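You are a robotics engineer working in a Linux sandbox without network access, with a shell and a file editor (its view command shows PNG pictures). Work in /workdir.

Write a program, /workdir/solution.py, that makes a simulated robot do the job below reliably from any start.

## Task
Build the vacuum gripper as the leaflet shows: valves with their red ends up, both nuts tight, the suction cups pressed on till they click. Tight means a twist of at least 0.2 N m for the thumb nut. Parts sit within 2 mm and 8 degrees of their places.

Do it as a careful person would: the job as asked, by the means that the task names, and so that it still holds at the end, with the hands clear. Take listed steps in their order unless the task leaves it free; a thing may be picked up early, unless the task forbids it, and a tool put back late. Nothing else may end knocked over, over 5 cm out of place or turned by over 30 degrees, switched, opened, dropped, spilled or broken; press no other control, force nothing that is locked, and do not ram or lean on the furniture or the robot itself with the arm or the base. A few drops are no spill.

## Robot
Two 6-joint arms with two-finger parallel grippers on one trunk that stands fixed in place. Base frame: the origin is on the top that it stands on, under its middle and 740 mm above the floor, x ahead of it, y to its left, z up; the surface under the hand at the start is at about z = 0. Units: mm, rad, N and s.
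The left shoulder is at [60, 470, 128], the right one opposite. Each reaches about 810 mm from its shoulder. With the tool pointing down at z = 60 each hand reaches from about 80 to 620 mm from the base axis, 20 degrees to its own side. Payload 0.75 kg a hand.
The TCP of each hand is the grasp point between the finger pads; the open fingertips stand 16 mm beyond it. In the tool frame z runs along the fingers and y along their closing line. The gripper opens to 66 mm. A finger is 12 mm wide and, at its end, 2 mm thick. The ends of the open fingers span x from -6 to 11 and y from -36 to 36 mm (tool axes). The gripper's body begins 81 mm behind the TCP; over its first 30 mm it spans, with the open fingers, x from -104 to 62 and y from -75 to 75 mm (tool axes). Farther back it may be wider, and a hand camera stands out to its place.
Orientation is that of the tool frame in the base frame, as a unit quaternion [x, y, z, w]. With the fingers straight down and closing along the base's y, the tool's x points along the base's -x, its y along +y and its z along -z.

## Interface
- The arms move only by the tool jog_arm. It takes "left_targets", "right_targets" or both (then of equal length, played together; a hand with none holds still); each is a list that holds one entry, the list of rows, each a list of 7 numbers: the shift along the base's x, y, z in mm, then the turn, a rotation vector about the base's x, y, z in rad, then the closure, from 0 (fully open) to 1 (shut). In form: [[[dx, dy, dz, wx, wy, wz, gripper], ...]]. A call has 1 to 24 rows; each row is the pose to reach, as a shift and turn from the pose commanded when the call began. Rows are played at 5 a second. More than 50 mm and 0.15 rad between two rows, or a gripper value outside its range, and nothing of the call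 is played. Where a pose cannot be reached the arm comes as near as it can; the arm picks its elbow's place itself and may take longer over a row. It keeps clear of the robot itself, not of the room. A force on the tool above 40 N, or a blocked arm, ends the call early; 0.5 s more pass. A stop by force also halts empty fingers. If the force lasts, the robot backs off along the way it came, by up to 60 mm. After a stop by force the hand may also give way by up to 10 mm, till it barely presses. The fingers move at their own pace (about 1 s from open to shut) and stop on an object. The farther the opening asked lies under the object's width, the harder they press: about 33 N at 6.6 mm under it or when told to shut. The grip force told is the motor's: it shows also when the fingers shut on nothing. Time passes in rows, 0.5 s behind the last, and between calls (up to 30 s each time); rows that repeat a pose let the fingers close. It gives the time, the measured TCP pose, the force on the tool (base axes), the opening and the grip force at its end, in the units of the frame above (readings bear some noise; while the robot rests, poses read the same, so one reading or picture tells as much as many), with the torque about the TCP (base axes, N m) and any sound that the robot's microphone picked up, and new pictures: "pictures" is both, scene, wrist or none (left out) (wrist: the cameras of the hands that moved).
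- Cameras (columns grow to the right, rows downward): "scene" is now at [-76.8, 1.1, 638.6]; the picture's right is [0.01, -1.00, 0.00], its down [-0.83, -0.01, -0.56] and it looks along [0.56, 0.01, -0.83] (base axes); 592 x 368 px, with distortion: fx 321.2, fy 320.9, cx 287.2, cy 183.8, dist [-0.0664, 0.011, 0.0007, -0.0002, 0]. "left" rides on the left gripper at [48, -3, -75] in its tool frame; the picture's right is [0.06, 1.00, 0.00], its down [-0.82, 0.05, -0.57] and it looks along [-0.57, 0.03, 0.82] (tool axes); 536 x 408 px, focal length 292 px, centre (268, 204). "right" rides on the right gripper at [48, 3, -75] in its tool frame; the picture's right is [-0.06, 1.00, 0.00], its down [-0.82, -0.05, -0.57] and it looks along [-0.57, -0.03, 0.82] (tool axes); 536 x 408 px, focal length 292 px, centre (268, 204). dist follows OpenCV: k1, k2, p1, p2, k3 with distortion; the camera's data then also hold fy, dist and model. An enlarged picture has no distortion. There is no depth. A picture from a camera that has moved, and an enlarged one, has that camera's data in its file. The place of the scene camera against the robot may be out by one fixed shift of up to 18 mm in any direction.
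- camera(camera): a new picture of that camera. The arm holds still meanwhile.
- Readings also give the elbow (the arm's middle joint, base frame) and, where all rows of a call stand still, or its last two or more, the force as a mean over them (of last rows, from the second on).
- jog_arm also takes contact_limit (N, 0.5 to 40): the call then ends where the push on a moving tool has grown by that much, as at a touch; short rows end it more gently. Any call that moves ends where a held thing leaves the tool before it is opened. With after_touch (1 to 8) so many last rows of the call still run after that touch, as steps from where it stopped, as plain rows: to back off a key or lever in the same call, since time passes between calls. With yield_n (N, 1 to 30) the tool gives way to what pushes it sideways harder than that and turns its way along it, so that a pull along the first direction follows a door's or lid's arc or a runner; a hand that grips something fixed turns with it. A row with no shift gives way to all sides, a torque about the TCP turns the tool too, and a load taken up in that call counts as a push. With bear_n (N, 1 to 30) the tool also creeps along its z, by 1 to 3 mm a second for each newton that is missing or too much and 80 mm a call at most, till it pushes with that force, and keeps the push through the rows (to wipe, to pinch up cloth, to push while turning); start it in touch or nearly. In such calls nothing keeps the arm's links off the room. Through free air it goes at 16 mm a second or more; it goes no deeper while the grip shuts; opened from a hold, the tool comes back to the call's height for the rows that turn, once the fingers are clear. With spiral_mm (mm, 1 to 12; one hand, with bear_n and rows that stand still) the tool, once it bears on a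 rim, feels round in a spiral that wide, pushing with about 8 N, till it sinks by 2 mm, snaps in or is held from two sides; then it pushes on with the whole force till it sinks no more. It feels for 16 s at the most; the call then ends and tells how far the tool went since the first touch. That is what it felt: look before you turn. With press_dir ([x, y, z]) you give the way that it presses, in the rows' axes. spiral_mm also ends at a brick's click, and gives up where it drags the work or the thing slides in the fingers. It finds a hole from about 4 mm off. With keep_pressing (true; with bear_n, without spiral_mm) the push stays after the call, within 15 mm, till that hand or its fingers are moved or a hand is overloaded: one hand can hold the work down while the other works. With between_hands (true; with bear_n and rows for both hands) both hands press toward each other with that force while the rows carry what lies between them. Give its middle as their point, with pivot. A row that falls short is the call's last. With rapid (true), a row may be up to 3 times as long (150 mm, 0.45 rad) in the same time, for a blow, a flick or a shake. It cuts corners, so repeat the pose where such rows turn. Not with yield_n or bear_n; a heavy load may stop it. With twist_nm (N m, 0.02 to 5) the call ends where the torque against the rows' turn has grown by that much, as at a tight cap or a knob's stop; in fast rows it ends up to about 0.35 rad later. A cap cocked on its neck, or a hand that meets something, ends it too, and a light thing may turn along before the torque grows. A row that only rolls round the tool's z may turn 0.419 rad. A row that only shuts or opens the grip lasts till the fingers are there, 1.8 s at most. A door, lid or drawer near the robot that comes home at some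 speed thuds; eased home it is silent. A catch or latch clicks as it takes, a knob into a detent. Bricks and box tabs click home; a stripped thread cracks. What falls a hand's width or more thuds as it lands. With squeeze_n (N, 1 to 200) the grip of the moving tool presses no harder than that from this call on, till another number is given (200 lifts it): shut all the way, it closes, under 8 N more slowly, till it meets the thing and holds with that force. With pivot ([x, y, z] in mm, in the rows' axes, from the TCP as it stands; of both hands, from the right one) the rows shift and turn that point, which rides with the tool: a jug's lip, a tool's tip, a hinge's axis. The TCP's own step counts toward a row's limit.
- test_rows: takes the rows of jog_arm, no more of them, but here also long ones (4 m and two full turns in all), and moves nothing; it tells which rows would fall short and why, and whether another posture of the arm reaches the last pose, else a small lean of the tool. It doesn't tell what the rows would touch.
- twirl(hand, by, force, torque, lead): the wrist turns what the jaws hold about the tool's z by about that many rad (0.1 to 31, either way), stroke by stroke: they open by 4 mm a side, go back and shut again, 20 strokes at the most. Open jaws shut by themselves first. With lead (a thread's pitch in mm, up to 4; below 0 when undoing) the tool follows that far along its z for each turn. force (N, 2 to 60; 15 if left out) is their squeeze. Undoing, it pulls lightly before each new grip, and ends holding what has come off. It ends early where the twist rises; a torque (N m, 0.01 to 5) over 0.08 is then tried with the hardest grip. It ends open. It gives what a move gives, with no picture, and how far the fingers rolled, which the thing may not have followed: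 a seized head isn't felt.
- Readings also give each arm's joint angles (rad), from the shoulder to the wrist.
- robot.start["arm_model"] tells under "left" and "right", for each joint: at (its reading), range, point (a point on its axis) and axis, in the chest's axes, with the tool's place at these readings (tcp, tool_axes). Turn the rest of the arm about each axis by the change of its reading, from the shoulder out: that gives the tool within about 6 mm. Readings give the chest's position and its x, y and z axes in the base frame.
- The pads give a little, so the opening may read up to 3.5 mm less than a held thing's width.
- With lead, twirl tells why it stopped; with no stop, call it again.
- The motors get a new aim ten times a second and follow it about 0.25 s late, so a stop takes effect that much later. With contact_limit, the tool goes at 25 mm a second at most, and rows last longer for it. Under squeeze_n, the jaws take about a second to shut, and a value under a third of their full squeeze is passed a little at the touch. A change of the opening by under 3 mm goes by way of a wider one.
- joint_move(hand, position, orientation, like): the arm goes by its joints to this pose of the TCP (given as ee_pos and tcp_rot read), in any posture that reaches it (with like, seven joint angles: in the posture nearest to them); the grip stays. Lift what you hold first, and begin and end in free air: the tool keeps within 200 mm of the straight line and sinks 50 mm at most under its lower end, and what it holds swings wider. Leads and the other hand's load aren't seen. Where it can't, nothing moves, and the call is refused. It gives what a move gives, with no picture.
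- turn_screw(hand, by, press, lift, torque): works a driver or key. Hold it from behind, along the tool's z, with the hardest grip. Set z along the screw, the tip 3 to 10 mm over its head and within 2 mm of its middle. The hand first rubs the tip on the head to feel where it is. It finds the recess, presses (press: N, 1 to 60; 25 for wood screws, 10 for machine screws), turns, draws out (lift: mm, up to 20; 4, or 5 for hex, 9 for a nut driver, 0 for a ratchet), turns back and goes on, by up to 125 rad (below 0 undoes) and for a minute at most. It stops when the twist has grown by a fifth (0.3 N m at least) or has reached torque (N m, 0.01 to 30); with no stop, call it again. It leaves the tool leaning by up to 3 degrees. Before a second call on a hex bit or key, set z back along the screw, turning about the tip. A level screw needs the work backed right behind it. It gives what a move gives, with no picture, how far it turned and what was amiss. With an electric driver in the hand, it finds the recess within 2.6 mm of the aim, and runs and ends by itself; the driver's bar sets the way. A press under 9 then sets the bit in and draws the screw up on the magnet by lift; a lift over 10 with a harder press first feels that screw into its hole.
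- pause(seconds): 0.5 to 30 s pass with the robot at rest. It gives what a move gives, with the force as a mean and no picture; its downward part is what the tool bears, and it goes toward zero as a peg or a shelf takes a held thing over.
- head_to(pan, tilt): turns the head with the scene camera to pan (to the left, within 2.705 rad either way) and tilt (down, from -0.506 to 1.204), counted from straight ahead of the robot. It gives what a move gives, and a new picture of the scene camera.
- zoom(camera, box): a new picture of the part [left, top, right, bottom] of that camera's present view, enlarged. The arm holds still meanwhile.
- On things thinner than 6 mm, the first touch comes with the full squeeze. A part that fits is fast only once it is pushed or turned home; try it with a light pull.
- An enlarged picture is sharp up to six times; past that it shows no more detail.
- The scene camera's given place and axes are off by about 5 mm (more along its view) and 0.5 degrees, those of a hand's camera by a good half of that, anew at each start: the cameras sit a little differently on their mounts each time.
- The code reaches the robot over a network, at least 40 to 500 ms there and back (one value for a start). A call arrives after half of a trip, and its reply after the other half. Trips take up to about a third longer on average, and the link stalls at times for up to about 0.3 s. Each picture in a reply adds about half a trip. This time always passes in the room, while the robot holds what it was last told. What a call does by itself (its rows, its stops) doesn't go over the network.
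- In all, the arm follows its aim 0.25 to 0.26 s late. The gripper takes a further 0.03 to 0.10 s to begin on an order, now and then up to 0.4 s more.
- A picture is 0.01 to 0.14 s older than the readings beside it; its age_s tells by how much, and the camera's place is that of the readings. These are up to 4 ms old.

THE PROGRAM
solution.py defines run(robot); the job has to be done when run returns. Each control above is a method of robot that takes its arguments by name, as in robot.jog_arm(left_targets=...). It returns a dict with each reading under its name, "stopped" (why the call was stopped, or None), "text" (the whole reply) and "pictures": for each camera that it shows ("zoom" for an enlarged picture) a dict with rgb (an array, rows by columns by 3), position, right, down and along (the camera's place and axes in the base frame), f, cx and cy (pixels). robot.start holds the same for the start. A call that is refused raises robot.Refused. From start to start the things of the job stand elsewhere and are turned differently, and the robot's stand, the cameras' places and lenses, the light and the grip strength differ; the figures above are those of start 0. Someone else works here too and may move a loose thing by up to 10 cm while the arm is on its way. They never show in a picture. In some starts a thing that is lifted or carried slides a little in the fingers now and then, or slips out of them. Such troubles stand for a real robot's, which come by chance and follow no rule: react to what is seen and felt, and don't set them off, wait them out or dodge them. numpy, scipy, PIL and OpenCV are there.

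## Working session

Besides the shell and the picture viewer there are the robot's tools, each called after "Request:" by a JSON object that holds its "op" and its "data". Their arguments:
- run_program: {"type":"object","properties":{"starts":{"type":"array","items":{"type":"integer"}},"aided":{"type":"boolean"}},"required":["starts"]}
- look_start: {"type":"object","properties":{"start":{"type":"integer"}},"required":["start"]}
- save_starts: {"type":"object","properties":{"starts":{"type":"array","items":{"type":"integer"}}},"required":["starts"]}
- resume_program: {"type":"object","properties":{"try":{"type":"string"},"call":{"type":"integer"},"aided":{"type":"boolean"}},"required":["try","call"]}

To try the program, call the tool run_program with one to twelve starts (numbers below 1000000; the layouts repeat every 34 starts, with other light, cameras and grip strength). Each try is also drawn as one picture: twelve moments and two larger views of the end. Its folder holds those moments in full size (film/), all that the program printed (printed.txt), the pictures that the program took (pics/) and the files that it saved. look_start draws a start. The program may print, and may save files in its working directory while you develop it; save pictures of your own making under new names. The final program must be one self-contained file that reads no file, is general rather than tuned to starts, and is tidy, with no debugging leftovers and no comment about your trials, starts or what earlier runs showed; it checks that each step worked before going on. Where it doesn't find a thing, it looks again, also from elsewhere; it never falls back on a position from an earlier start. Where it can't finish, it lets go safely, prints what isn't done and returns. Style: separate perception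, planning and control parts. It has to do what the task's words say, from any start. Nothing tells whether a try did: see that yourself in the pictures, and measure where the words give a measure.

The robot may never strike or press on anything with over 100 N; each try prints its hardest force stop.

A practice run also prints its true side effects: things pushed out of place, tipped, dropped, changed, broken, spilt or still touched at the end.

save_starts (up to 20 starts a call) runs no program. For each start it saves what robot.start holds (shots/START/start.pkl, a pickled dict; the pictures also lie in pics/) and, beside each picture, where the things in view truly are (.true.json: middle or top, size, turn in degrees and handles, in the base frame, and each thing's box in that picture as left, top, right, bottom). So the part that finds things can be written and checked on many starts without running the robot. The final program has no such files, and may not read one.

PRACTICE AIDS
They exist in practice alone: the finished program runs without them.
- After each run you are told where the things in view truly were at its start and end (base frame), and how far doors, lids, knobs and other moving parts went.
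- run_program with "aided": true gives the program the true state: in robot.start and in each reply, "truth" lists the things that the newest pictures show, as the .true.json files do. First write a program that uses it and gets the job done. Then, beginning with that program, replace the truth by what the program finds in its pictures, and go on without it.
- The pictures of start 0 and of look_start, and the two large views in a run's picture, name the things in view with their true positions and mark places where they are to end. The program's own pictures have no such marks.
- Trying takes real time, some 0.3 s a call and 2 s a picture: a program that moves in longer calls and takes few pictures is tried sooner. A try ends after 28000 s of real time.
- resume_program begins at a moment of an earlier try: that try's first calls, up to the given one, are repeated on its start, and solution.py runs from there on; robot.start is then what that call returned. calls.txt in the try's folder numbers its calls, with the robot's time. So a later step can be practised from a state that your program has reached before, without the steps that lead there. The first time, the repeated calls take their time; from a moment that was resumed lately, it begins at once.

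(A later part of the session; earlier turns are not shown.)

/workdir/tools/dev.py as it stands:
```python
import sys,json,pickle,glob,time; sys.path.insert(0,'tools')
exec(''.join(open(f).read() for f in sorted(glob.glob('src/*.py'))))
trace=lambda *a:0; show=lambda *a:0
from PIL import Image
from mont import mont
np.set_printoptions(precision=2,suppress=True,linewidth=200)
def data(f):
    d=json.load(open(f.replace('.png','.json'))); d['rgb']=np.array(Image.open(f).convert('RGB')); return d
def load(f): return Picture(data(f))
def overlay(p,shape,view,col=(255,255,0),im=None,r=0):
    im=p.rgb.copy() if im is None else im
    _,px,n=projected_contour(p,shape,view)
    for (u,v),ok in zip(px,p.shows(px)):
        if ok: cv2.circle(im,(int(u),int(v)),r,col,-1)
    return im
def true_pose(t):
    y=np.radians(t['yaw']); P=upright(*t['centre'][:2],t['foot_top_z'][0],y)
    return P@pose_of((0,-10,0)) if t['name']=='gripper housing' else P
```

```bash
cd /workdir; cat runs/032_start77/log.txt | cut -c1-200 | tail -150
```

```text
  53.5 #28 errors 10 [ 0.16  0.58  0.22  0.48  1.23  1.94 -0.85 -1.47 -4.24  0.86  1.2   1.18 -0.56  0.16 -0.06  0.04] [-0.09 -0.08 -0.05]
  53.5 #28 errors 10 [ 0.63  0.34 -0.33 -1.    0.11 -3.1  -0.15  0.39  4.37  0.63  0.36  5.01 -0.19  0.23  0.15 -0.11] [0.06 0.07 0.97]
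  64.2 #34 scene [-0.38 -0.14 -0.92 -0.18 -0.58  0.33] 761 795
  64.2 #34    stand [ 94.22 140.84] [ 292.62 -315.79   -0.05] 101 194
  64.2 #34 survey gas99 cup97 lar97 lar96 lar96 lar96 sma89 sma81 thu84 thu75 fil82 val90 val90 val90 val88 val88 val87 1 4
  70.8 #36 FETCH ejector left tilt 16 18 7.0 upright [423.  -4.  11.] seat [38.  0.]
  78.8 #39    refined [ 4.55  1.68 -1.74] lean 0 181 193 [0.94 0.94 0.11] 0.86
  78.8 #39    seen [  4.55   1.7   -1.74   0.1   -0.01 -28.  ] upright 0.86
  78.8 #39 FETCH ejector left tilt 16 18 7.0 upright [428.  -2.   9.] seat [38.  0.]
  83.1 #41    refined [-0.86 -0.63  0.33] lean 0 183 193 [0.95 0.95 0.11] 0.87
  83.1 #41    seen [-0.86 -0.61 -1.44  0.1   0.01 -0.36] upright 0.87
  88.6 #46      lower [-0.25  0.82 18.04] [5.7, -6.7, -0.5] 32.1 0
  89.6 #47      lower [ 0.52 -0.6  10.33] [0.6, 0.1, 0.6] 32.1 0
  90.6 #48      lower [-0.21 -0.04  2.28] [-0.5, -0.3, 1.3] 32.1 0
  91.4 #49      lower [ 0.15  0.56 -0.06] [-0.5, 0.6, 1.0] 32.1 0
  93.2 #51    gripped 16.7 [-0.4  -0.07  0.05]
  93.2 #51 DELIVER ejector seat [231. -97.   6.] lean 0 tool 16 1
 101.4 #55 DROPPED ejector [222. -69.  91.] 18 23
 101.4 #55 SETBACK t []
 101.4 #55 LOST ejector [202.56 -48.94 134.16]
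 106.6 #61    stand [ 94.5 141.2] [ 292.62 -315.79   -0.05] 99 193
 106.6 #61 survey gas99 cup96 lar98 lar97 lar96 lar96 sma89 sma81 thu84 thu77 fil80 val90 val90 val89 val87 val87 val86 1 4
 212.4 #113 SETBACK a ejector is nowhere to be seen []
 215.4 #118    stand [ 94.22 140.38] [ 292.62 -315.83   -0.07] 101 194
 215.4 #118 survey gas99 cup96 lar98 lar96 lar96 lar96 sma89 sma81 thu84 thu76 fil82 val90 val90 val89 val88 val87 val87 1 4
 321.1 #170 SETBACK a ejector is nowhere to be seen []
 324.1 #175    stand [ 94.23 140.89] [ 292.61 -315.78   -0.06] 98 194
 324.1 #175 survey gas99 cup97 lar97 lar96 lar96 lar96 sma89 sma81 thu84 thu76 fil81 val90 val89 val89 val88 val88 val87 1 4
 429.0 #227 SETBACK a ejector is nowhere to be seen []
 432.0 #232    stand [ 94.23 140.99] [ 292.62 -315.8    -0.08] 100 194
 432.0 #232 survey gas99 cup97 lar98 lar96 lar96 lar96 sma89 sma82 thu84 thu76 fil82 val90 val89 val89 val88 val88 val87 1 4
 536.5 #284 SETBACK a ejector is nowhere to be seen []
 539.5 #289    stand [ 94.22 140.84] [ 292.62 -315.79   -0.07] 98 194
 539.5 #289 survey gas99 cup97 lar98 lar97 lar96 lar96 sma89 sma81 thu85 thu77 fil82 val91 val90 val89 val88 val87 val87 1 4
 644.6 #341 SETBACK a ejector is nowhere to be seen []
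 647.6 #346    stand [ 94.23 141.02] [ 292.6  -315.76   -0.06] 100 193
 647.6 #346 survey gas99 cup97 lar98 lar96 lar96 lar96 sma89 sma81 thu86 thu78 fil79 val90 val90 val89 val88 val87 val87 1 4
 752.2 #398 SETBACK a ejector is nowhere to be seen []
 755.2 #403    stand [ 94.24 140.81] [ 292.59 -315.77   -0.06] 100 193
 755.2 #403 survey gas99 cup96 lar98 lar97 lar96 lar96 sma89 sma81 thu84 thu75 fil81 val90 val89 val89 val88 val88 val87 1 4
 859.5 #455 SETBACK a ejector is nowhere to be seen []
 862.5 #460    stand [ 94.22 140.86] [ 292.62 -315.79   -0.05] 99 193
 862.5 #460 survey gas99 cup97 lar98 lar97 lar97 lar96 sma89 sma82 thu84 thu77 fil82 val90 val90 val89 val88 val88 val87 1 4
 967.0 #512 SETBACK a ejector is nowhere to be seen []
 970.0 #517    stand [ 94.23 140.94] [ 292.6  -315.76   -0.05] 101 193
 970.0 #517 survey gas99 cup98 lar98 lar97 lar96 lar96 sma89 sma81 thu83 thu76 fil83 val90 val90 val89 val88 val87 val87 1 4
1074.1 #569 SETBACK a ejector is nowhere to be seen []
1077.1 #574    stand [ 94.23 140.94] [ 292.62 -315.78   -0.07] 99 194
1077.1 #574 survey gas99 cup96 lar98 lar97 lar96 lar96 sma89 sma81 thu85 thu76 fil80 val90 val90 val89 val88 val88 val87 1 4
1181.4 #626 SETBACK a ejector is nowhere to be seen []
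1184.4 #631    stand [ 94.22 140.86] [ 292.59 -315.7    -0.06] 100 194
1184.4 #631 survey gas99 cup97 lar97 lar97 lar96 lar96 sma89 sma81 thu83 thu76 fil82 val90 val89 val89 val88 val88 val87 1 4
1289.8 #683 SETBACK a ejector is nowhere to be seen []
1292.7 #684 END ['ejector', 'filter', 'valve', 'valve', 'valve', 'valve', 'valve', 'valve', 'gasket', 'cup plate', 'thumb nut', 'thumb nut', 'large cup', 'large cup', 'large cup', 'large cup', 'small 
```

```bash
cd /workdir; ls runs/032_start77 | head -50; ls runs/032_start77/pics | head -60; cat tools/off.py
```

```text
calls.txt
film
film.png
log.txt
o_0034_survey.jpg
o_0039_sight_ejector.jpg
o_0041_sight_ejector.jpg
o_0061_survey.jpg
o_0118_survey.jpg
o_0175_survey.jpg
o_0232_survey.jpg
o_0289_survey.jpg
o_0346_survey.jpg
o_0403_survey.jpg
o_0460_survey.jpg
o_0517_survey.jpg
o_0574_survey.jpg
o_0631_survey.jpg
pics
printed.txt
solution.py
state_113.pkl
state_118.pkl
state_170.pkl
state_175.pkl
state_227.pkl
state_232.pkl
state_284.pkl
state_289.pkl
state_34.pkl
state_341.pkl
state_346.pkl
state_36.pkl
state_39.pkl
state_398.pkl
state_403.pkl
state_455.pkl
state_460.pkl
state_51.pkl
state_512.pkl
state_517.pkl
state_55.pkl
state_569.pkl
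state_574.pkl
state_61.pkl
state_626.pkl
state_631.pkl
state_683.pkl
000_left.json
000_left.png
000_right.json
000_right.png
000_scene.json
000_scene.png
001_scene.json
001_scene.png
005_zoom.json
005_zoom.png
006_zoom.json
006_zoom.png
007_zoom.json
007_zoom.png
008_zoom.json
008_zoom.png
011_left.json
011_left.png
013_left.json
013_left.png
016_left.json
016_left.png
018_left.json
018_left.png
021_left.json
021_left.png
025_right.json
025_right.png
027_right.json
027_right.png
030_right.json
030_right.png
032_right.json
032_right.png
035_right.json
035_right.png
039_zoom.json
039_zoom.png
040_zoom.json
040_zoom.png
041_zoom.json
041_zoom.png
042_zoom.json
042_zoom.png
045_right.json
045_right.png
049_left.json
049_left.png
051_left.json
051_left.png
072_zoom.json
072_zoom.png
073_zoom.json
073_zoom.png
074_zoom.json
074_zoom.png
075_zoom.json
075_zoom.png
078_left.json
078_left.png
import os; os.chdir('/workdir')
exec(open('tools/dev.py').read())
os.chdir('/tmp'); exec(open('/workdir/tools/harness.py').read()); os.chdir('/workdir')
trace=lambda *a:print(*a); SHOWN=[]
def show(name,p,*things):
    im=p.rgb.copy()
    for k,(sh,v) in enumerate(things): overlay(p,sh,v,[(255,255,0),(0,255,0),(255,0,255)][k%3],im)
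    SHOWN.append(im)
def pics_by_call(run):
    calls=[l.split() for l in open(f'runs/{run}/calls.txt')]
    calls=[int(c[0]) for c in calls if c[-1] in('camera','zoom','head_to')]
    fs=sorted([f for f in glob.glob(f'runs/{run}/pics/*.png') if not os.path.basename(f).startswith('000')],key=lambda f:int(os.path.basename(f).split('_')[0]))
    return dict(zip(calls[::-1],fs[::-1]))
def state_before(run,call):
    n=max(k for k in (int(f.split('_')[-1][:-4]) for f in glob.glob(f'runs/{run}/state_*.pkl')) if k<call)
    return restore(f'runs/{run}/state_{n}.pkl',None)
def hand_picture(run,call,job=None,opening=None):
    job=job or state_before(run,call); f=pics_by_call(run)[call]; arm=job.cell.arms[f.split('_')[-1][:-4]]
    p=Picture(data(f),load(f'runs/{run}/pics/000_{arm.name}.png').tone); m=arm.model; arm.joints=m.kinematics.solve(p.read_pose@inverse(m.read_mount)); p.pose=m.camera(arm.joints)
    p.cover(Shape(whole_fingers((opening or arm.opening)+1)),arm.tool,4)
    return job,arm,p
def scene_picture(run,call,job=None):
    job=job or state_before(run,call); p=Picture(data(pics_by_call(run)[call]),load(f'runs/{run}/pics/001_scene.png').tone); p.pose=job.cell.scene_correction@p.read_pose
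    return job,p
D=np.array([1,1,1,57,57,57])
def survey_picture(run,call):
    job=restore(f'runs/{run}/state_{call}.pkl',None); P=pics_by_call(run); tone=load(f'runs/{run}/pics/001_scene.png').tone
    job.layout.trunk=trunk_shape([a.kinematics.shoulder for a in job.cell.arms.values()])
    return job,job.cell._placed(stitched([Picture(data(P[c]),tone) for c in range(call-3,call+1)]))
def first_call(run): return min(int(f.split('_')[-1][:-4]) for f in glob.glob(f'runs/{run}/state_*.pkl'))
```

```bash
cd /workdir; cat src/c2_finding.py
```

```text
def stitched(tiles):
    """One picture from enlarged pictures that share a camera."""
    f = np.mean([tile.f for tile in tiles])
    low = np.min([-tile.centre / tile.f for tile in tiles], axis=0) * f
    high = np.max([(tile.size - tile.centre) / tile.f for tile in tiles], axis=0) * f
    size = tuple(int(n) for n in high - low)
    total, weight = np.zeros((size[1], size[0], 3), np.float32), np.zeros(size[::-1], np.float32)
    for tile in tiles:
        scale = f / tile.f
        warp = np.c_[scale * np.eye(2), -low - 0.5 - scale * (tile.centre - 0.5)]
        inner = cv2.distanceTransform(np.pad(np.ones(tile.size[::-1] - 2, np.uint8), 1),
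                                      cv2.DIST_C, 3) ** 2
        share = cv2.warpAffine(inner, warp, size)
        total += cv2.warpAffine(tile.rgb, warp, size, flags=cv2.INTER_CUBIC) * share[..., None]
        weight += share
    axes = tiles[0].read_pose
    picture = Picture(dict(rgb=total / np.maximum(weight, 1e-6)[..., None], f=f, cx=-low[0],
                           cy=-low[1], position=axes[:3, 3], right=axes[:3, 0], down=axes[:3, 1],
                           along=axes[:3, 2]), tiles[0].tone)
    picture.covered[weight < 1] = 1
    return picture


def edge_maps(image, shown):
    """For eight directions, how clearly an edge runs across each near each pixel."""
    gradients = [cv2.Sobel(np.log(image + 10), cv2.CV_32F, *order) / 8
                 for order in ((1, 0), (0, 1))]
    maps = []
    for angle in np.arange(8) * np.pi / 8:
        c, s = float(np.cos(angle)), float(np.sin(angle))
        across = np.linalg.norm(gradients[0] * c + gradients[1] * s, axis=2)
        along = np.linalg.norm(gradients[1] * c - gradients[0] * s, axis=2)
        edges = np.clip((across - along) / 0.05, 0, 1) * shown
        edges = cv2.GaussianBlur(cv2.dilate(edges, np.ones((2, 2))), (0, 0), 1.0)
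        maps.append(edges - cv2.blur(edges, (15, 15)))
    return maps


def search_large(picture, kind, poses, extent, cell):
    """Slides each of the poses, which share a place, over a view from above by up to `extent`
    along x and y. Gives the poses at which edges and colour agree best with the kind."""
    level = carry(poses[0], (0, 0, min(kind.height, 10) if kind is not HOUSING else 23))[2]
    middle, slide, rim = poses[0][:2, 3], (np.array(extent) / cell).astype(int), int(150 / cell)
    x, y = (middle[i] + cell * np.arange(-slide[i] - rim, slide[i] + rim + 1) for i in (0, 1))
    pixels = picture.pixel(np.dstack([*np.meshgrid(x, y), np.full((len(y), len(x)), level)]))
    shown = cv2.erode(picture.shows(pixels).astype(np.float32), np.ones((3, 3)))
    blur = 0.4 * cell * picture.f / length(picture.pose[:3, 3] - poses[0][:3, 3])
    maps = edge_maps(picture.sample(cv2.GaussianBlur(picture.smooth, (0, 0), blur), pixels), shown)
    spots = np.array([(*port, 12) for port in PORTS] if kind is PLATE else
                     [(x, y, 3) for x in (-100, 0, 100) for y in (-50, 50)])
    if kind.colour:
        colour = shown * picture.sample(picture.colour(kind.colour).astype(np.float32), pixels)
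        maps.append(10 * (cv2.blur(colour, (5, 5)) - (kind is PLATE) * cv2.blur(colour, (17, 17))))

    def flat(points):
        return (picture.on_level(picture.pixel(points), level)[:, :2] - middle) / cell + rim

    found = []
    for pose in poses:
        points, tangents = (column[::3] for column in kind.shape.contour(picture.view_of(pose)))
        places = flat(carry(pose, points))
        run = flat(carry(pose, points + tangents)) - places
        channels = np.round(np.arctan2(run[:, 0], -run[:, 1]) / (np.pi / 8)) % 8
        marks = np.c_[channels, places]
        if kind.colour:
            marks = np.r_[marks, np.c_[np.full(len(spots), 8), flat(carry(pose, spots))]]
        score = np.zeros(2 * slide[::-1] + 1, np.float32)
        for channel, column, row in np.round(marks).astype(int).clip(0, 2 * rim):
            score += maps[channel][row:row + score.shape[0], column:column + score.shape[1]]
        _, best, _, place = cv2.minMaxLoc(score)
        found.append((best, shifted(pose, (*(cell * (place - slide)), 0))))
    return [pose for _, pose in sorted(found, key=lambda entry: -entry[0])]


LOOSE = np.array([10, 10, 10, 0.08, 0.08, 0.08])


def find_large(picture, kind, poses, extent, cell=2.5, spread=LOOSE):
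    """The best fit of the housing, gasket or plate among the results of a search."""
    reach = 4.5 * picture.f / length(picture.pose[:3, 3] - poses[0][:3, 3])
    fits = [fit_shape(picture, kind.shape, picture.view_of(pose), spread, max(reach, 4))
            for pose in search_large(picture, kind, poses, extent, cell)[:4]]
    best = max(fits, key=lambda fit: fit.matched)
    for factor in (2, 1, 3):
        if best.share < 0.88:
            again = fit_shape(picture, kind.shape, best.view, spread, max(factor * reach, 4))
            best = max(best, again, key=lambda fit: fit.matched)
    return best


def find_anywhere(picture, kind, level):
    """Looks for the housing, gasket or plate all over the bench, then again where it may be."""
    if kind is not GASKET:
        picture = copy.copy(picture)
        picture.covered = picture.covered | cv2.morphologyEx(
            picture.colour(GASKET.colour), cv2.MORPH_OPEN, np.ones((9, 9)))
    turn = 2 * np.pi if kind is HOUSING else np.pi
    poses = [upright(280, 0, level, yaw) for yaw in np.arange(0, turn, 0.06)]
    tried, fits = [], []
    for rough in search_large(picture, kind, poses, (280, 520), 3.5):
        if len(tried) < 3 and not any(map(is_sure, fits)) and all(
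                length((rough - other)[:2, 3]) > 40 for other in tried):
            tried.append(rough)
            fits.append(find_near(picture, kind, rough, 15, flips=(0, np.pi)) if kind is HOUSING
                        else find_leaning(picture, kind, rough, 15))
    return max(fits, key=lambda fit: (is_sure(fit), fit.merit))


def find_near(picture, kind, pose, extent, flips=(0,), spread=LOOSE):
    poses = [pose @ upright(0, 0, 0, flip + yaw)
             for flip in flips for yaw in np.linspace(-0.09, 0.09, 7)]
    return find_large(picture, kind, poses, (extent, extent), spread=spread)


def find_leaning(picture, kind, pose, extent):
    """Looks near a pose for the gasket or the plate, which may lean on something."""
    best = find_near(picture, kind, pose, extent)
    toward_camera = picture.pose[:3, 3] - pose[:3, 3]
    for lean, bearing in itertools.product((0.1, 0.25, 0.45), np.arange(4) * np.pi / 2):
        if best.share < 0.88:
            leaning = pose @ pose_of(turn=lean * about_z(bearing)[:, 1])
            sunk = max(-carry(leaning, kind.shape.corners)[:, 2].min(), 0)
            leaning = shifted(leaning, sunk * toward_camera / toward_camera[2])
            best = max(best, find_near(picture, kind, leaning, extent), key=lambda fit: fit.merit)
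    return best


def is_sure(fit, least=60):
    return fit.matched >= least and fit.share > 0.7


CLEAR = 0.85    # the score of a small part that leaves no doubt


def window(image, middle, half, border=0):
    """The square of the image around a pixel, filled with `border` beyond the image."""
    move = np.float32([[1, 0, half - int(middle[0])], [0, 1, half - int(middle[1])]])
    return cv2.warpAffine(image, move, (2 * half + 1,) * 2, flags=cv2.INTER_NEAREST,
                          borderValue=border)


def leaning_poses(kind, lean):
    """The ways in which a part with this lean touches the level z = 0, with its middle over the
    origin."""
    if 0 < lean < np.pi:
        spins, yaws = (0, np.pi / 2)[:len(kind.widths)], np.arange(20) * np.pi / 10
    else:
        spins, yaws = [0], [0] if kind.is_round else np.arange(12) * np.pi / 12
    for spin, yaw in itertools.product(spins, yaws):
        turn = about_z(yaw) @ about_y(lean) @ about_z(spin)
        x, y, _ = turn[:, 2] * kind.height / 2
        yield pose_of((-x, -y, -(kind.shape.corners @ turn[2]).min()), turn)


def fit_part(picture, kind, pose, spread, reach=6.0, frame=None, among=()):
    """Fits a part near a pose, maybe among convex bodies that hide some of it.
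    Gives its pose and the fit."""
    shape = kind.shape.among(carry(inverse(pose), corners) for corners in among)
    fit = fit_shape(picture, shape, picture.view_of(pose), spread, reach, kind.tint, kind.grain,
                    frame)
    return picture.pose @ fit.view, fit


def best_first(parts):
    return sorted(parts, key=lambda part: -part.score)


def disc(radius):
    return cv2.getStructuringElement(cv2.MORPH_ELLIPSE, (2 * int(radius + 0.5) + 1,) * 2)


class Search:
    """Looks for a kind of small part in a picture. Without reliefs, it rests on the bench."""
    SLANTS = (0.35, 0.7, 1.0, 1.9, 2.25, 2.7)   # of a part that leans on something

    def __init__(self, picture, kind, reliefs=()):
        self.picture, self.kind, self.reliefs = copy.copy(picture), kind, reliefs
        mask = picture.colour(kind.colour)
        self.marker = picture.colour(kind.marker.colour) if kind.marker else None
        if kind is EJECTOR:
            mask |= self.marker & cv2.morphologyEx(mask, cv2.MORPH_CLOSE, np.ones((31, 31)))
        elif kind is NUT:
            mask |= cv2.dilate(self.marker, disc(1)) & cv2.dilate(mask, np.ones((31, 31)))
        mask = cv2.morphologyEx(mask, cv2.MORPH_CLOSE, np.ones((3, 3)))
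        self.mask = cv2.morphologyEx(mask, cv2.MORPH_OPEN, np.ones((3, 3)))

    def all_parts(self):
        """The parts that show, each as its silhouette gives it."""
        picture, kind, found = self.picture, self.kind, []
        _, _, blobs, centres = cv2.connectedComponentsWithStats(self.mask & (1 - picture.covered))
        for (_, _, width, height, area), pixel in zip(blobs[1:], centres[1:] + 0.5):
            spot = picture.on_level(pixel, 0)
            expected = (kind.widths[0] * picture.f / length(spot - picture.pose[:3, 3])) ** 2
            if not 0.3 * expected < area < 10 * expected or not -60 < spot[0] < 750:
                continue
            for _ in range(1 + int(area / expected / 0.9)):
                part = self._resting(pixel, max(width, height) // 2)
                if part.score > 0.4:
                    found.append(part)
                if part.score < 0.55:
                    break
                picture.cover(kind.shape, part.pose, 1)
        return found

    def _resting(self, pixel, slide):
        best = Part(self.kind, np.eye(4), -1.0)
        for lean, doubt in zip(self.kind.rests, (0, 0.08, 0.06)):
            if best.score < 0.9:
                part = self._silhouettes(lean, pixel, slide)[0]
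                part.score -= doubt
                best = best_first((best, part))[0]
        return best

    def _silhouettes(self, lean, pixel, slide):
        """The parts with a given lean that best explain the colours near a pixel."""
        parts = [self._match(self._placed(rest, pixel, level), slide)
                 for rest in leaning_poses(self.kind, lean) for level in self._levels(rest, pixel)]
        parts = [self._match(part.pose, slide // 3) for part in best_first(parts)[:6]]
        for part in parts:
            part.score -= self._marker_fault(part)
        return best_first(parts)

    def _placed(self, pose, pixel, level):
        """The pose, shifted to show its middle at a pixel and to rest on a level."""
        part = Part(self.kind, pose)
        return shifted(pose, self.picture.on_level(pixel, level + part.middle[2] - part.foot)
                       - part.middle)

    def _levels(self, pose, pixel):
        """The levels at which a part, turned like the pose and seen at a pixel, would rest."""
        if not self.reliefs:
            return [0.0]
        part, levels = Part(self.kind, pose), np.arange(80.0)
        points = (carry(pose, self.kind.shape.skin) - part.middle) * (0.8, 0.8, 1)
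        centres = self.picture.on_level(pixel, levels[:, None] + part.middle[2] - part.foot)
        rises = [relief.supports(points + centres[:, None]) for relief in self.reliefs]
        return np.unique(np.concatenate([np.round(levels + rise)[abs(rise) < abs(rise).min() + 0.8]
                                         for rise in rises]))

    def _stencil(self, pose, pixel):
        """Where a part shows its colours, as a square picture around a pixel, and half its side."""
        shape, eye = self.kind.shape, self.picture.pose[:3, 3]
        solids = sorted(shape.solids, key=lambda solid: -length(carry(pose, solid.middle) - eye))
        outlines = [self.picture.pixel(carry(pose, solid.corners)) - pixel for solid in solids]
        half = int(min(1.3 * max(abs(outline).max() for outline in outlines), 300)) + 3
        inside = np.zeros((2 * half + 1,) * 2, np.uint8)
        for solid, outline in zip(solids, outlines):
            hull = cv2.convexHull((16 * ((0.99 - 1 / half) * outline + half)).astype(np.int32))
            cv2.fillConvexPoly(inside, hull, int(solid in shape.outlined), shift=4)
        return inside, half

    def _match(self, pose, slide):
        """Slides a pose by some pixels to where its silhouette best fills the mask."""
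        picture, part = self.picture, Part(self.kind, pose)
        pixel = picture.pixel(part.middle)
        inside, half = self._stencil(pose, pixel)
        around = cv2.dilate(inside, np.ones((half // 5 * 2 + 3,) * 2)) - inside
        seen = 1 - window(picture.covered, pixel, half + slide, 1).astype(np.float32)
        filled = window(self.mask, pixel, half + slide) * seen
        within, beside, visible = (
            cv2.matchTemplate(image, template.astype(np.float32), cv2.TM_CCORR)
            for image, template in ((filled, inside), (filled, around), (seen, inside)))
        score = (within / np.maximum(visible, 0.75 * inside.sum() + 1)
                 - 0.6 * beside / (around.sum() + 1))
        _, value, _, place = cv2.minMaxLoc(score)
        pixel = np.floor(pixel) + 0.5 + place - slide
        level = min(self._levels(pose, pixel), key=lambda level: abs(level - part.foot))
        return Part(self.kind, self._placed(pose, pixel, level), value)

    def _marker_fault(self, part):
        """How badly the marker's colour is missing where it should show, or shows elsewhere."""
        picture, kind, view = self.picture, self.kind, self.picture.view_of(part.pose)
        if kind.marker is None:
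            return 0.0
        whole, expected, body = (picture.mask_of(shape, view)
                                 for shape in (kind.shape, kind.marker.shape, kind.marker.body))
        if kind.marker.is_behind(inverse(view)[:3, 3]):
            expected &= 1 - body
        if kind is NUT and part.rest == "upright":      # its collar is in the shade
            whole = body
        x, y, width, height = cv2.boundingRect(whole)
        area = np.s_[max(y - 1, 0):y + height + 1, max(x - 1, 0):x + width + 1]
        near = disc(1.5 * picture.f / max(view[2, 3], 40))
        inner = cv2.erode(whole[area], near) & (1 - picture.covered[area])
        seen, expected = self.marker[area], expected[area]
        agreed = (seen & cv2.dilate(expected, near)) + (expected & cv2.dilate(seen, near))
        slack = 0.03 * inner.sum() + 1
        return 0.3 * float(1 - ((agreed * inner).sum() + slack)
                           / (((seen + expected) * inner).sum() + slack))

    def _filling(self, part):
        """How well a part's silhouette is filled with its colours, and nothing around it."""
        pixel = np.floor(self.picture.pixel(part.middle)) + 0.5
        inside, half = self._stencil(part.pose, pixel)
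        around = cv2.dilate(inside, disc(half / 5 + 1)) - cv2.dilate(inside, disc(half / 20))
        seen = 1 - window(self.picture.covered, pixel, half, 1)
        filled = window(self.mask, pixel, half)
        within, beside = ((filled & region & seen).sum() / ((region & seen).sum() + 1)
                          for region in (inside, around))
        return float(within - beside)

    def _judged(self, pose, fit):
        """The part, scored by its edges and its colours; these count less where they are dim."""
        part = Part(self.kind, pose, seen_closely=True)
        edges = fit.matched / max(fit.visible, 0.4 * len(self.kind.shape.contour(fit.view)[0]), 1)
        part.score = (0.6 * edges + 0.4 * max(self._filling(part), edges - 0.3)
                      - 0.7 * self._marker_fault(part))
        part.fit, part.terms = fit, (edges, self._filling(part), self._marker_fault(part))  # dev
        return part

    def refined(self, part, bodies, loosely=False):
        """A part placed exactly by its edges, and judged by these and by its colours."""
        rise, give = (2.5 if part.foot > 5 else 1.2), (0.03 if part.is_astray else 0.005)
        spin = 0.01 if self.kind.is_round and part.is_level else 0.2
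        spread = (4, 4, 4, 0.2, 0.2, 0.2) if loosely else (3, 3, rise, give, give, spin)
        bodies = [corners for corners in bodies
                  if length(part.middle.clip(corners.min(0), corners.max(0)) - part.middle) < 30]
        return self._judged(*fit_part(self.picture, self.kind, part.pose, spread, 7,
                                      pose_of(part.middle), bodies))

    def examine(self, sighting, bodies, may_lean):
        """The pose that best explains a sighting: a resting one or, failing that, a slanted one."""
        pixel = self.picture.pixel(sighting.middle)
        slide = int(8 * self.picture.f / length(sighting.middle - self.picture.pose[:3, 3]))
        found = best_first(self.refined(part, bodies) for lean in self.kind.rests
                           for part in self._silhouettes(lean, pixel, slide)[:3])[:1]
        if found[0].score < CLEAR and may_lean:
            guesses = best_first(part for lean in self.SLANTS if lean < self.kind.rests[-1]
                                 for part in self._silhouettes(lean, pixel, slide)[:2])
            for guess in guesses[:8] + found[:1]:
                part = self.refined(self.refined(guess, bodies, True), bodies, True)
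                part.score -= 0.08 + 0.15 * self._is_end_on(part.pose)
                found.append(part)
        return best_first(found)[0]

    def _is_end_on(self, pose):
        """Whether a plain cylinder is seen along its axis. An end alone looks just like that."""
        view = self.picture.view_of(pose)
        return self.kind in (FILTER, VALVE) and abs(unit(view[:3, 3]) @ view[:3, 2]) > 0.96

    def in_hand(self, tool, held):
        """A part's pose in the tool's frame, near `held` or slid from there between the fingers.
        None if the picture doesn't bear out any."""
        kind, top = self.kind, carry(held, (0, 0, self.kind.height))
        spread = (2, 0.4, 2.5, 0.08 if kind.has_thin_rim else 0.004, 0.08, 0.004)
        sways = (0, -0.2, 0.2) if kind.has_thin_rim else (0,)
        found, to_beat = None, 0.4
        for swing, down, sway in itertools.product((0, -0.2, 0.2, -0.45, 0.45), (0, -5, 5), sways):
            slid = pose_of((0, 0, down)) @ turn_about(top, (sway, swing, 0)) @ held
            pose, fit = fit_part(self.picture, kind, tool @ slid, spread, 8,
                                 tool @ pose_of(top + (0, 0, down)))
            score = self._judged(pose, fit).score if kind in SMALL_KINDS else fit.share
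            turn = length(difference(pose, tool @ held)[3:])
            if score - 0.3 * turn > to_beat and fit.matched > 15 and not (
                    turn > 0.1 and self._is_end_on(pose)):
                found, to_beat = inverse(tool) @ pose, score - 0.3 * turn + 0.08
                best = fit  # dev
            to_beat = max(to_beat, 0.55)
            if to_beat > CLEAR:
                break
        trace("   held", kind.name, *(() if found is None else (carry(found, (0, 0, kind.height)) - top, difference(found, held)[3:] * 57, best.matched, best.visible, to_beat)))
        show("held " + kind.name, self.picture, (kind.shape, self.picture.view_of(tool @ (held if found is None else found))))
        return found


def bench_share(picture, spot, radius):
    """How much of a circle on the bench shows the bare bench or a stand."""
    pixels = picture.pixel(ring(spot[0], spot[1], 0, radius))
    return float(picture.sample(picture.colour("bench, wood"), pixels[None]).mean())


def blobs_of(picture, colour, closing):
    """The convex outlines, in pixels, of the regions of a colour, the largest first."""
    mask = picture.colour(colour) & (1 - picture.covered)
    mask = cv2.morphologyEx(mask, cv2.MORPH_OPEN, np.ones((3, 3)))
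    mask = cv2.morphologyEx(mask, cv2.MORPH_CLOSE, np.ones((closing, closing)))
    outlines, _ = cv2.findContours(mask, cv2.RETR_EXTERNAL, cv2.CHAIN_APPROX_SIMPLE)
    outlines = sorted(outlines, key=cv2.contourArea, reverse=True)
    return [cv2.convexHull(outline)[:, 0] + 0.5 for outline in outlines if len(outline) > 3]


def find_prisms(picture, colour, height, least_area):
    """Upright bodies of a colour and height, such as bins and stands."""
    prisms = []
    for outline in blobs_of(picture, colour, 5):
        foot, top = (picture.on_level(outline, z)[:, :2].astype(np.float32) for z in (0, height))
        area, corners = cv2.intersectConvexConvex(foot, top)
        if least_area < area < 60000 and corners[:, 0, 0].min() > -50:
            corners = cv2.approxPolyDP(corners, 2.0, True)[:, 0]
            prisms.append(Shape([[(x, y, z) for x, y in corners for z in (0, height)]]))
    return prisms


def find_stands(picture):
    """The stands; of one that is partly hidden, the piece that shows."""
    stands = []
    for prism in find_prisms(picture, STAND.colour, STAND_HEIGHT, 1500):
        middle, sides, angle = cv2.minAreaRect(prism.corners[:, :2].astype(np.float32))
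        pose = upright(*middle, 0, np.radians(angle + 90 * np.argmax(sides)))
        pose, fit = fit_part(picture, STAND, pose, (8, 8, 1, 0.003, 0.003, 0.05), 10)
        trace("   stand", np.array(sides), pose[:3, 3], fit.matched, fit.visible)
        if is_sure(fit, 150):
            prism = Shape(bulk=[carry(pose, solid.corners) for solid in STAND.shape.solids])
        stands.append(prism)
    return stands


LEAFLET_LEAN, LEAFLET_HEIGHT, EASEL_DEPTH, WALL_GAP, BIN_HEIGHT = 0.51, 300.0, 190.0, 225.0, 75.0


def find_leaflet(picture):
    """The leaflet at the back of the bench; and, with some margin, its easel and the wall."""
    for outline in blobs_of(picture, "white", 9)[:3]:
        foot = picture.on_level(outline, 0)
        if foot[:, 0].min() < 400 or np.ptp(foot[:, 1]) < 250:
            continue
        front = foot[foot[:, 0] < foot[:, 0].min() + 100]
        ends = front[[np.argmin(front[:, 0] + sign * front[:, 1]) for sign in (1, -1)]]
        across, width = ends[1] - ends[0], length(ends[1] - ends[0])
        frame = upright(*ends.mean(axis=0), np.arctan2(-across[0], across[1]))
        sheet = block(2, 0, 4, width, 0, LEAFLET_HEIGHT) @ about_y(LEAFLET_LEAN).T
        easel = np.r_[sheet * (1, 1 + 10 / width, 1) + (-8, 0, 0),
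                      rectangle(EASEL_DEPTH, 0, 0, 4, width + 10)]
        wall = block(WALL_GAP + 25, 0, 50, 1500, 0, 800)
        return [Shape([carry(frame, sheet)]), Shape(bulk=[carry(frame, easel), carry(frame, wall)])]
    return []


def find_furniture(picture):
    """The leaflet, the wall and the bins. What has colours like those of the parts is outlined."""
    return find_leaflet(picture) + find_prisms(picture, "red", BIN_HEIGHT, 2500)


def without(picture, parts, shapes=()):
    """The picture with parts and other shapes left out."""
    picture = copy.copy(picture)
    for part in parts:
        picture.cover(part.kind.shape, part.pose, 3)
    for shape in shapes:
        picture.cover(shape, np.eye(4), 4)
    return picture


KNOBS = {PLATE: Shape(bulk=[solid.corners for solid in PLATE.shape.outlined]),
         HOUSING: Shape(bulk=[AIR_FITTING])}


def clear_view(picture, kind, layout):
    """The picture without the known things that could hide a small part of a kind, or be taken
    for one."""
    known = layout.exposed + [part for part in layout.loose if part.kind in SMALL_KINDS
                              and part.kind is not kind and part.score > 0.65]
    unlike = [part for part in known if {part.kind, kind} == set(CUPS)]
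    cleared = without(picture, unlike)
    if unlike:
        in_front = cv2.dilate(picture.colour(kind.colour), disc(3))
        cleared.covered = picture.covered | cleared.covered & (1 - in_front)
    shapes = [shape for shape in layout.furniture if shape.outlined]
    return without(cleared, [part for part in known if part not in unlike],
                   shapes if kind in (*CUPS, EJECTOR) else shapes + [layout.trunk])


def without_knobs(picture, layout):
    picture = copy.copy(picture)
    for part in layout.large_parts:
        if part.kind in KNOBS:
            picture.cover(KNOBS[part.kind], part.pose, 3)
    return picture


def find_parts(picture, kind, layout, raised=False):
    """The loose parts of a kind that the layout doesn't know yet, the clearest first.
    If `raised`, small ones may also rest on the assembly or on something else."""
    if kind not in SMALL_KINDS:
        fit = find_anywhere(picture, kind, STAND_HEIGHT)
        return [Part(kind, picture.pose @ fit.view, fit.share)] if is_sure(fit) else []
    picture, large = clear_view(picture, kind, layout), layout.large_parts
    room = Obstacles(layout.furniture, [])
    found = [part for part in Search(without(picture, large), kind).all_parts()
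             if abs(part.middle[1]) < 580 and bench_share(picture, part.middle, 32) > 0.25
             and room.distances(part.middle[None])[0] > 3]
    if raised:
        supports = Obstacles(layout.stands, large + layout.exposed)
        found += [part for part in Search(without_knobs(picture, layout), kind,
                                          layout.reliefs()).all_parts()
                  if supports.distances(part.middle[None])[0] < 30]
    distinct = []
    for part in best_first(found):
        sight = unit(part.middle - picture.pose[:3, 3])
        apart = [length(np.cross(other.middle - part.middle, sight)) for other in distinct]
        if min(apart, default=np.inf) > 11 and not any(map(part.is_near, layout.loose)):
            distinct.append(part)
    return distinct


def find_again(picture, part, layout):
    """A loose part as a hand's camera shows it, at or near its last place; None if it's gone."""
    kind = part.kind
    if kind not in SMALL_KINDS:
        fit = find_leaning(picture, kind, part.pose, 20)
        show("sight " + kind.name, picture, (kind.shape, fit.view))
        trace("   refined", fit.matched, fit.visible)
        return Part(kind, picture.pose @ fit.view, fit.share, True) if is_sure(fit) else None
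    search = Search(clear_view(picture, kind, layout), kind, layout.reliefs())
    bodies = layout.bodies()
    best = search.refined(part, bodies)
    if best.score < CLEAR - 0.12 * part.seen_closely:
        sightings = sorted(find_parts(picture, kind, layout, raised=True),
                           key=lambda other: length(other.middle - part.middle))
        for other in sightings[:3]:
            if best.score < 0.55 or length((other.middle - part.middle)[:2]) < 20:
                room = layout.obstacles().distances(other.middle[None])[0]
                examined = search.examine(other, bodies, may_lean=room < 0.8 * kind.height)
                best = best_first((best, examined))[0]
    show("sight " + kind.name, search.picture, (kind.shape, best.fit.view))
    trace("   refined", (best.middle - part.middle), "lean %.0f" % np.degrees(lean_of(best.pose)), best.fit.matched, best.fit.visible, np.array(best.terms), best.score)
    return best if best.score > 0.55 else None


def find_layer(picture, kind, pose):
    """The gasket or the plate near a pose, in the scene camera's picture; None if unclear."""
    found, fit = fit_part(picture, kind, pose, (3, 3, 1.5, 0.01, 0.01, 0.02), 7)
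    trace("   layer", difference(found, pose) * [1, 1, 1, 57, 57, 57], fit.matched, fit.visible)
    show("layer", picture, (kind.shape, fit.view))
    return found if fit.share > 0.6 else None


def shows_seated(picture, seat, layout):
    """Whether the picture shows a part in its seat."""
    if picture is None:
        return False
    kind, pose = seat.kind, layout.assembly @ seat.pose
    found, fit = fit_part(picture, kind, pose, (2, 2, 2, 0.02, 0.02, 0.02), 7,
                          among=layout.bodies() if kind in SMALL_KINDS else ())
    miss = difference(found, pose)
    trace("   in seat", miss * [1, 1, 1, 57, 57, 57], fit.matched, fit.visible)
    show("seated " + kind.name, picture, (kind.shape, fit.view))
    return (fit.share > 0.55 and fit.matched > 15 and length(miss[:2]) < 4 and abs(miss[2]) < 3.5
            and length(miss[3:5]) < (0.1 if kind in SMALL_KINDS else 0.03))
```

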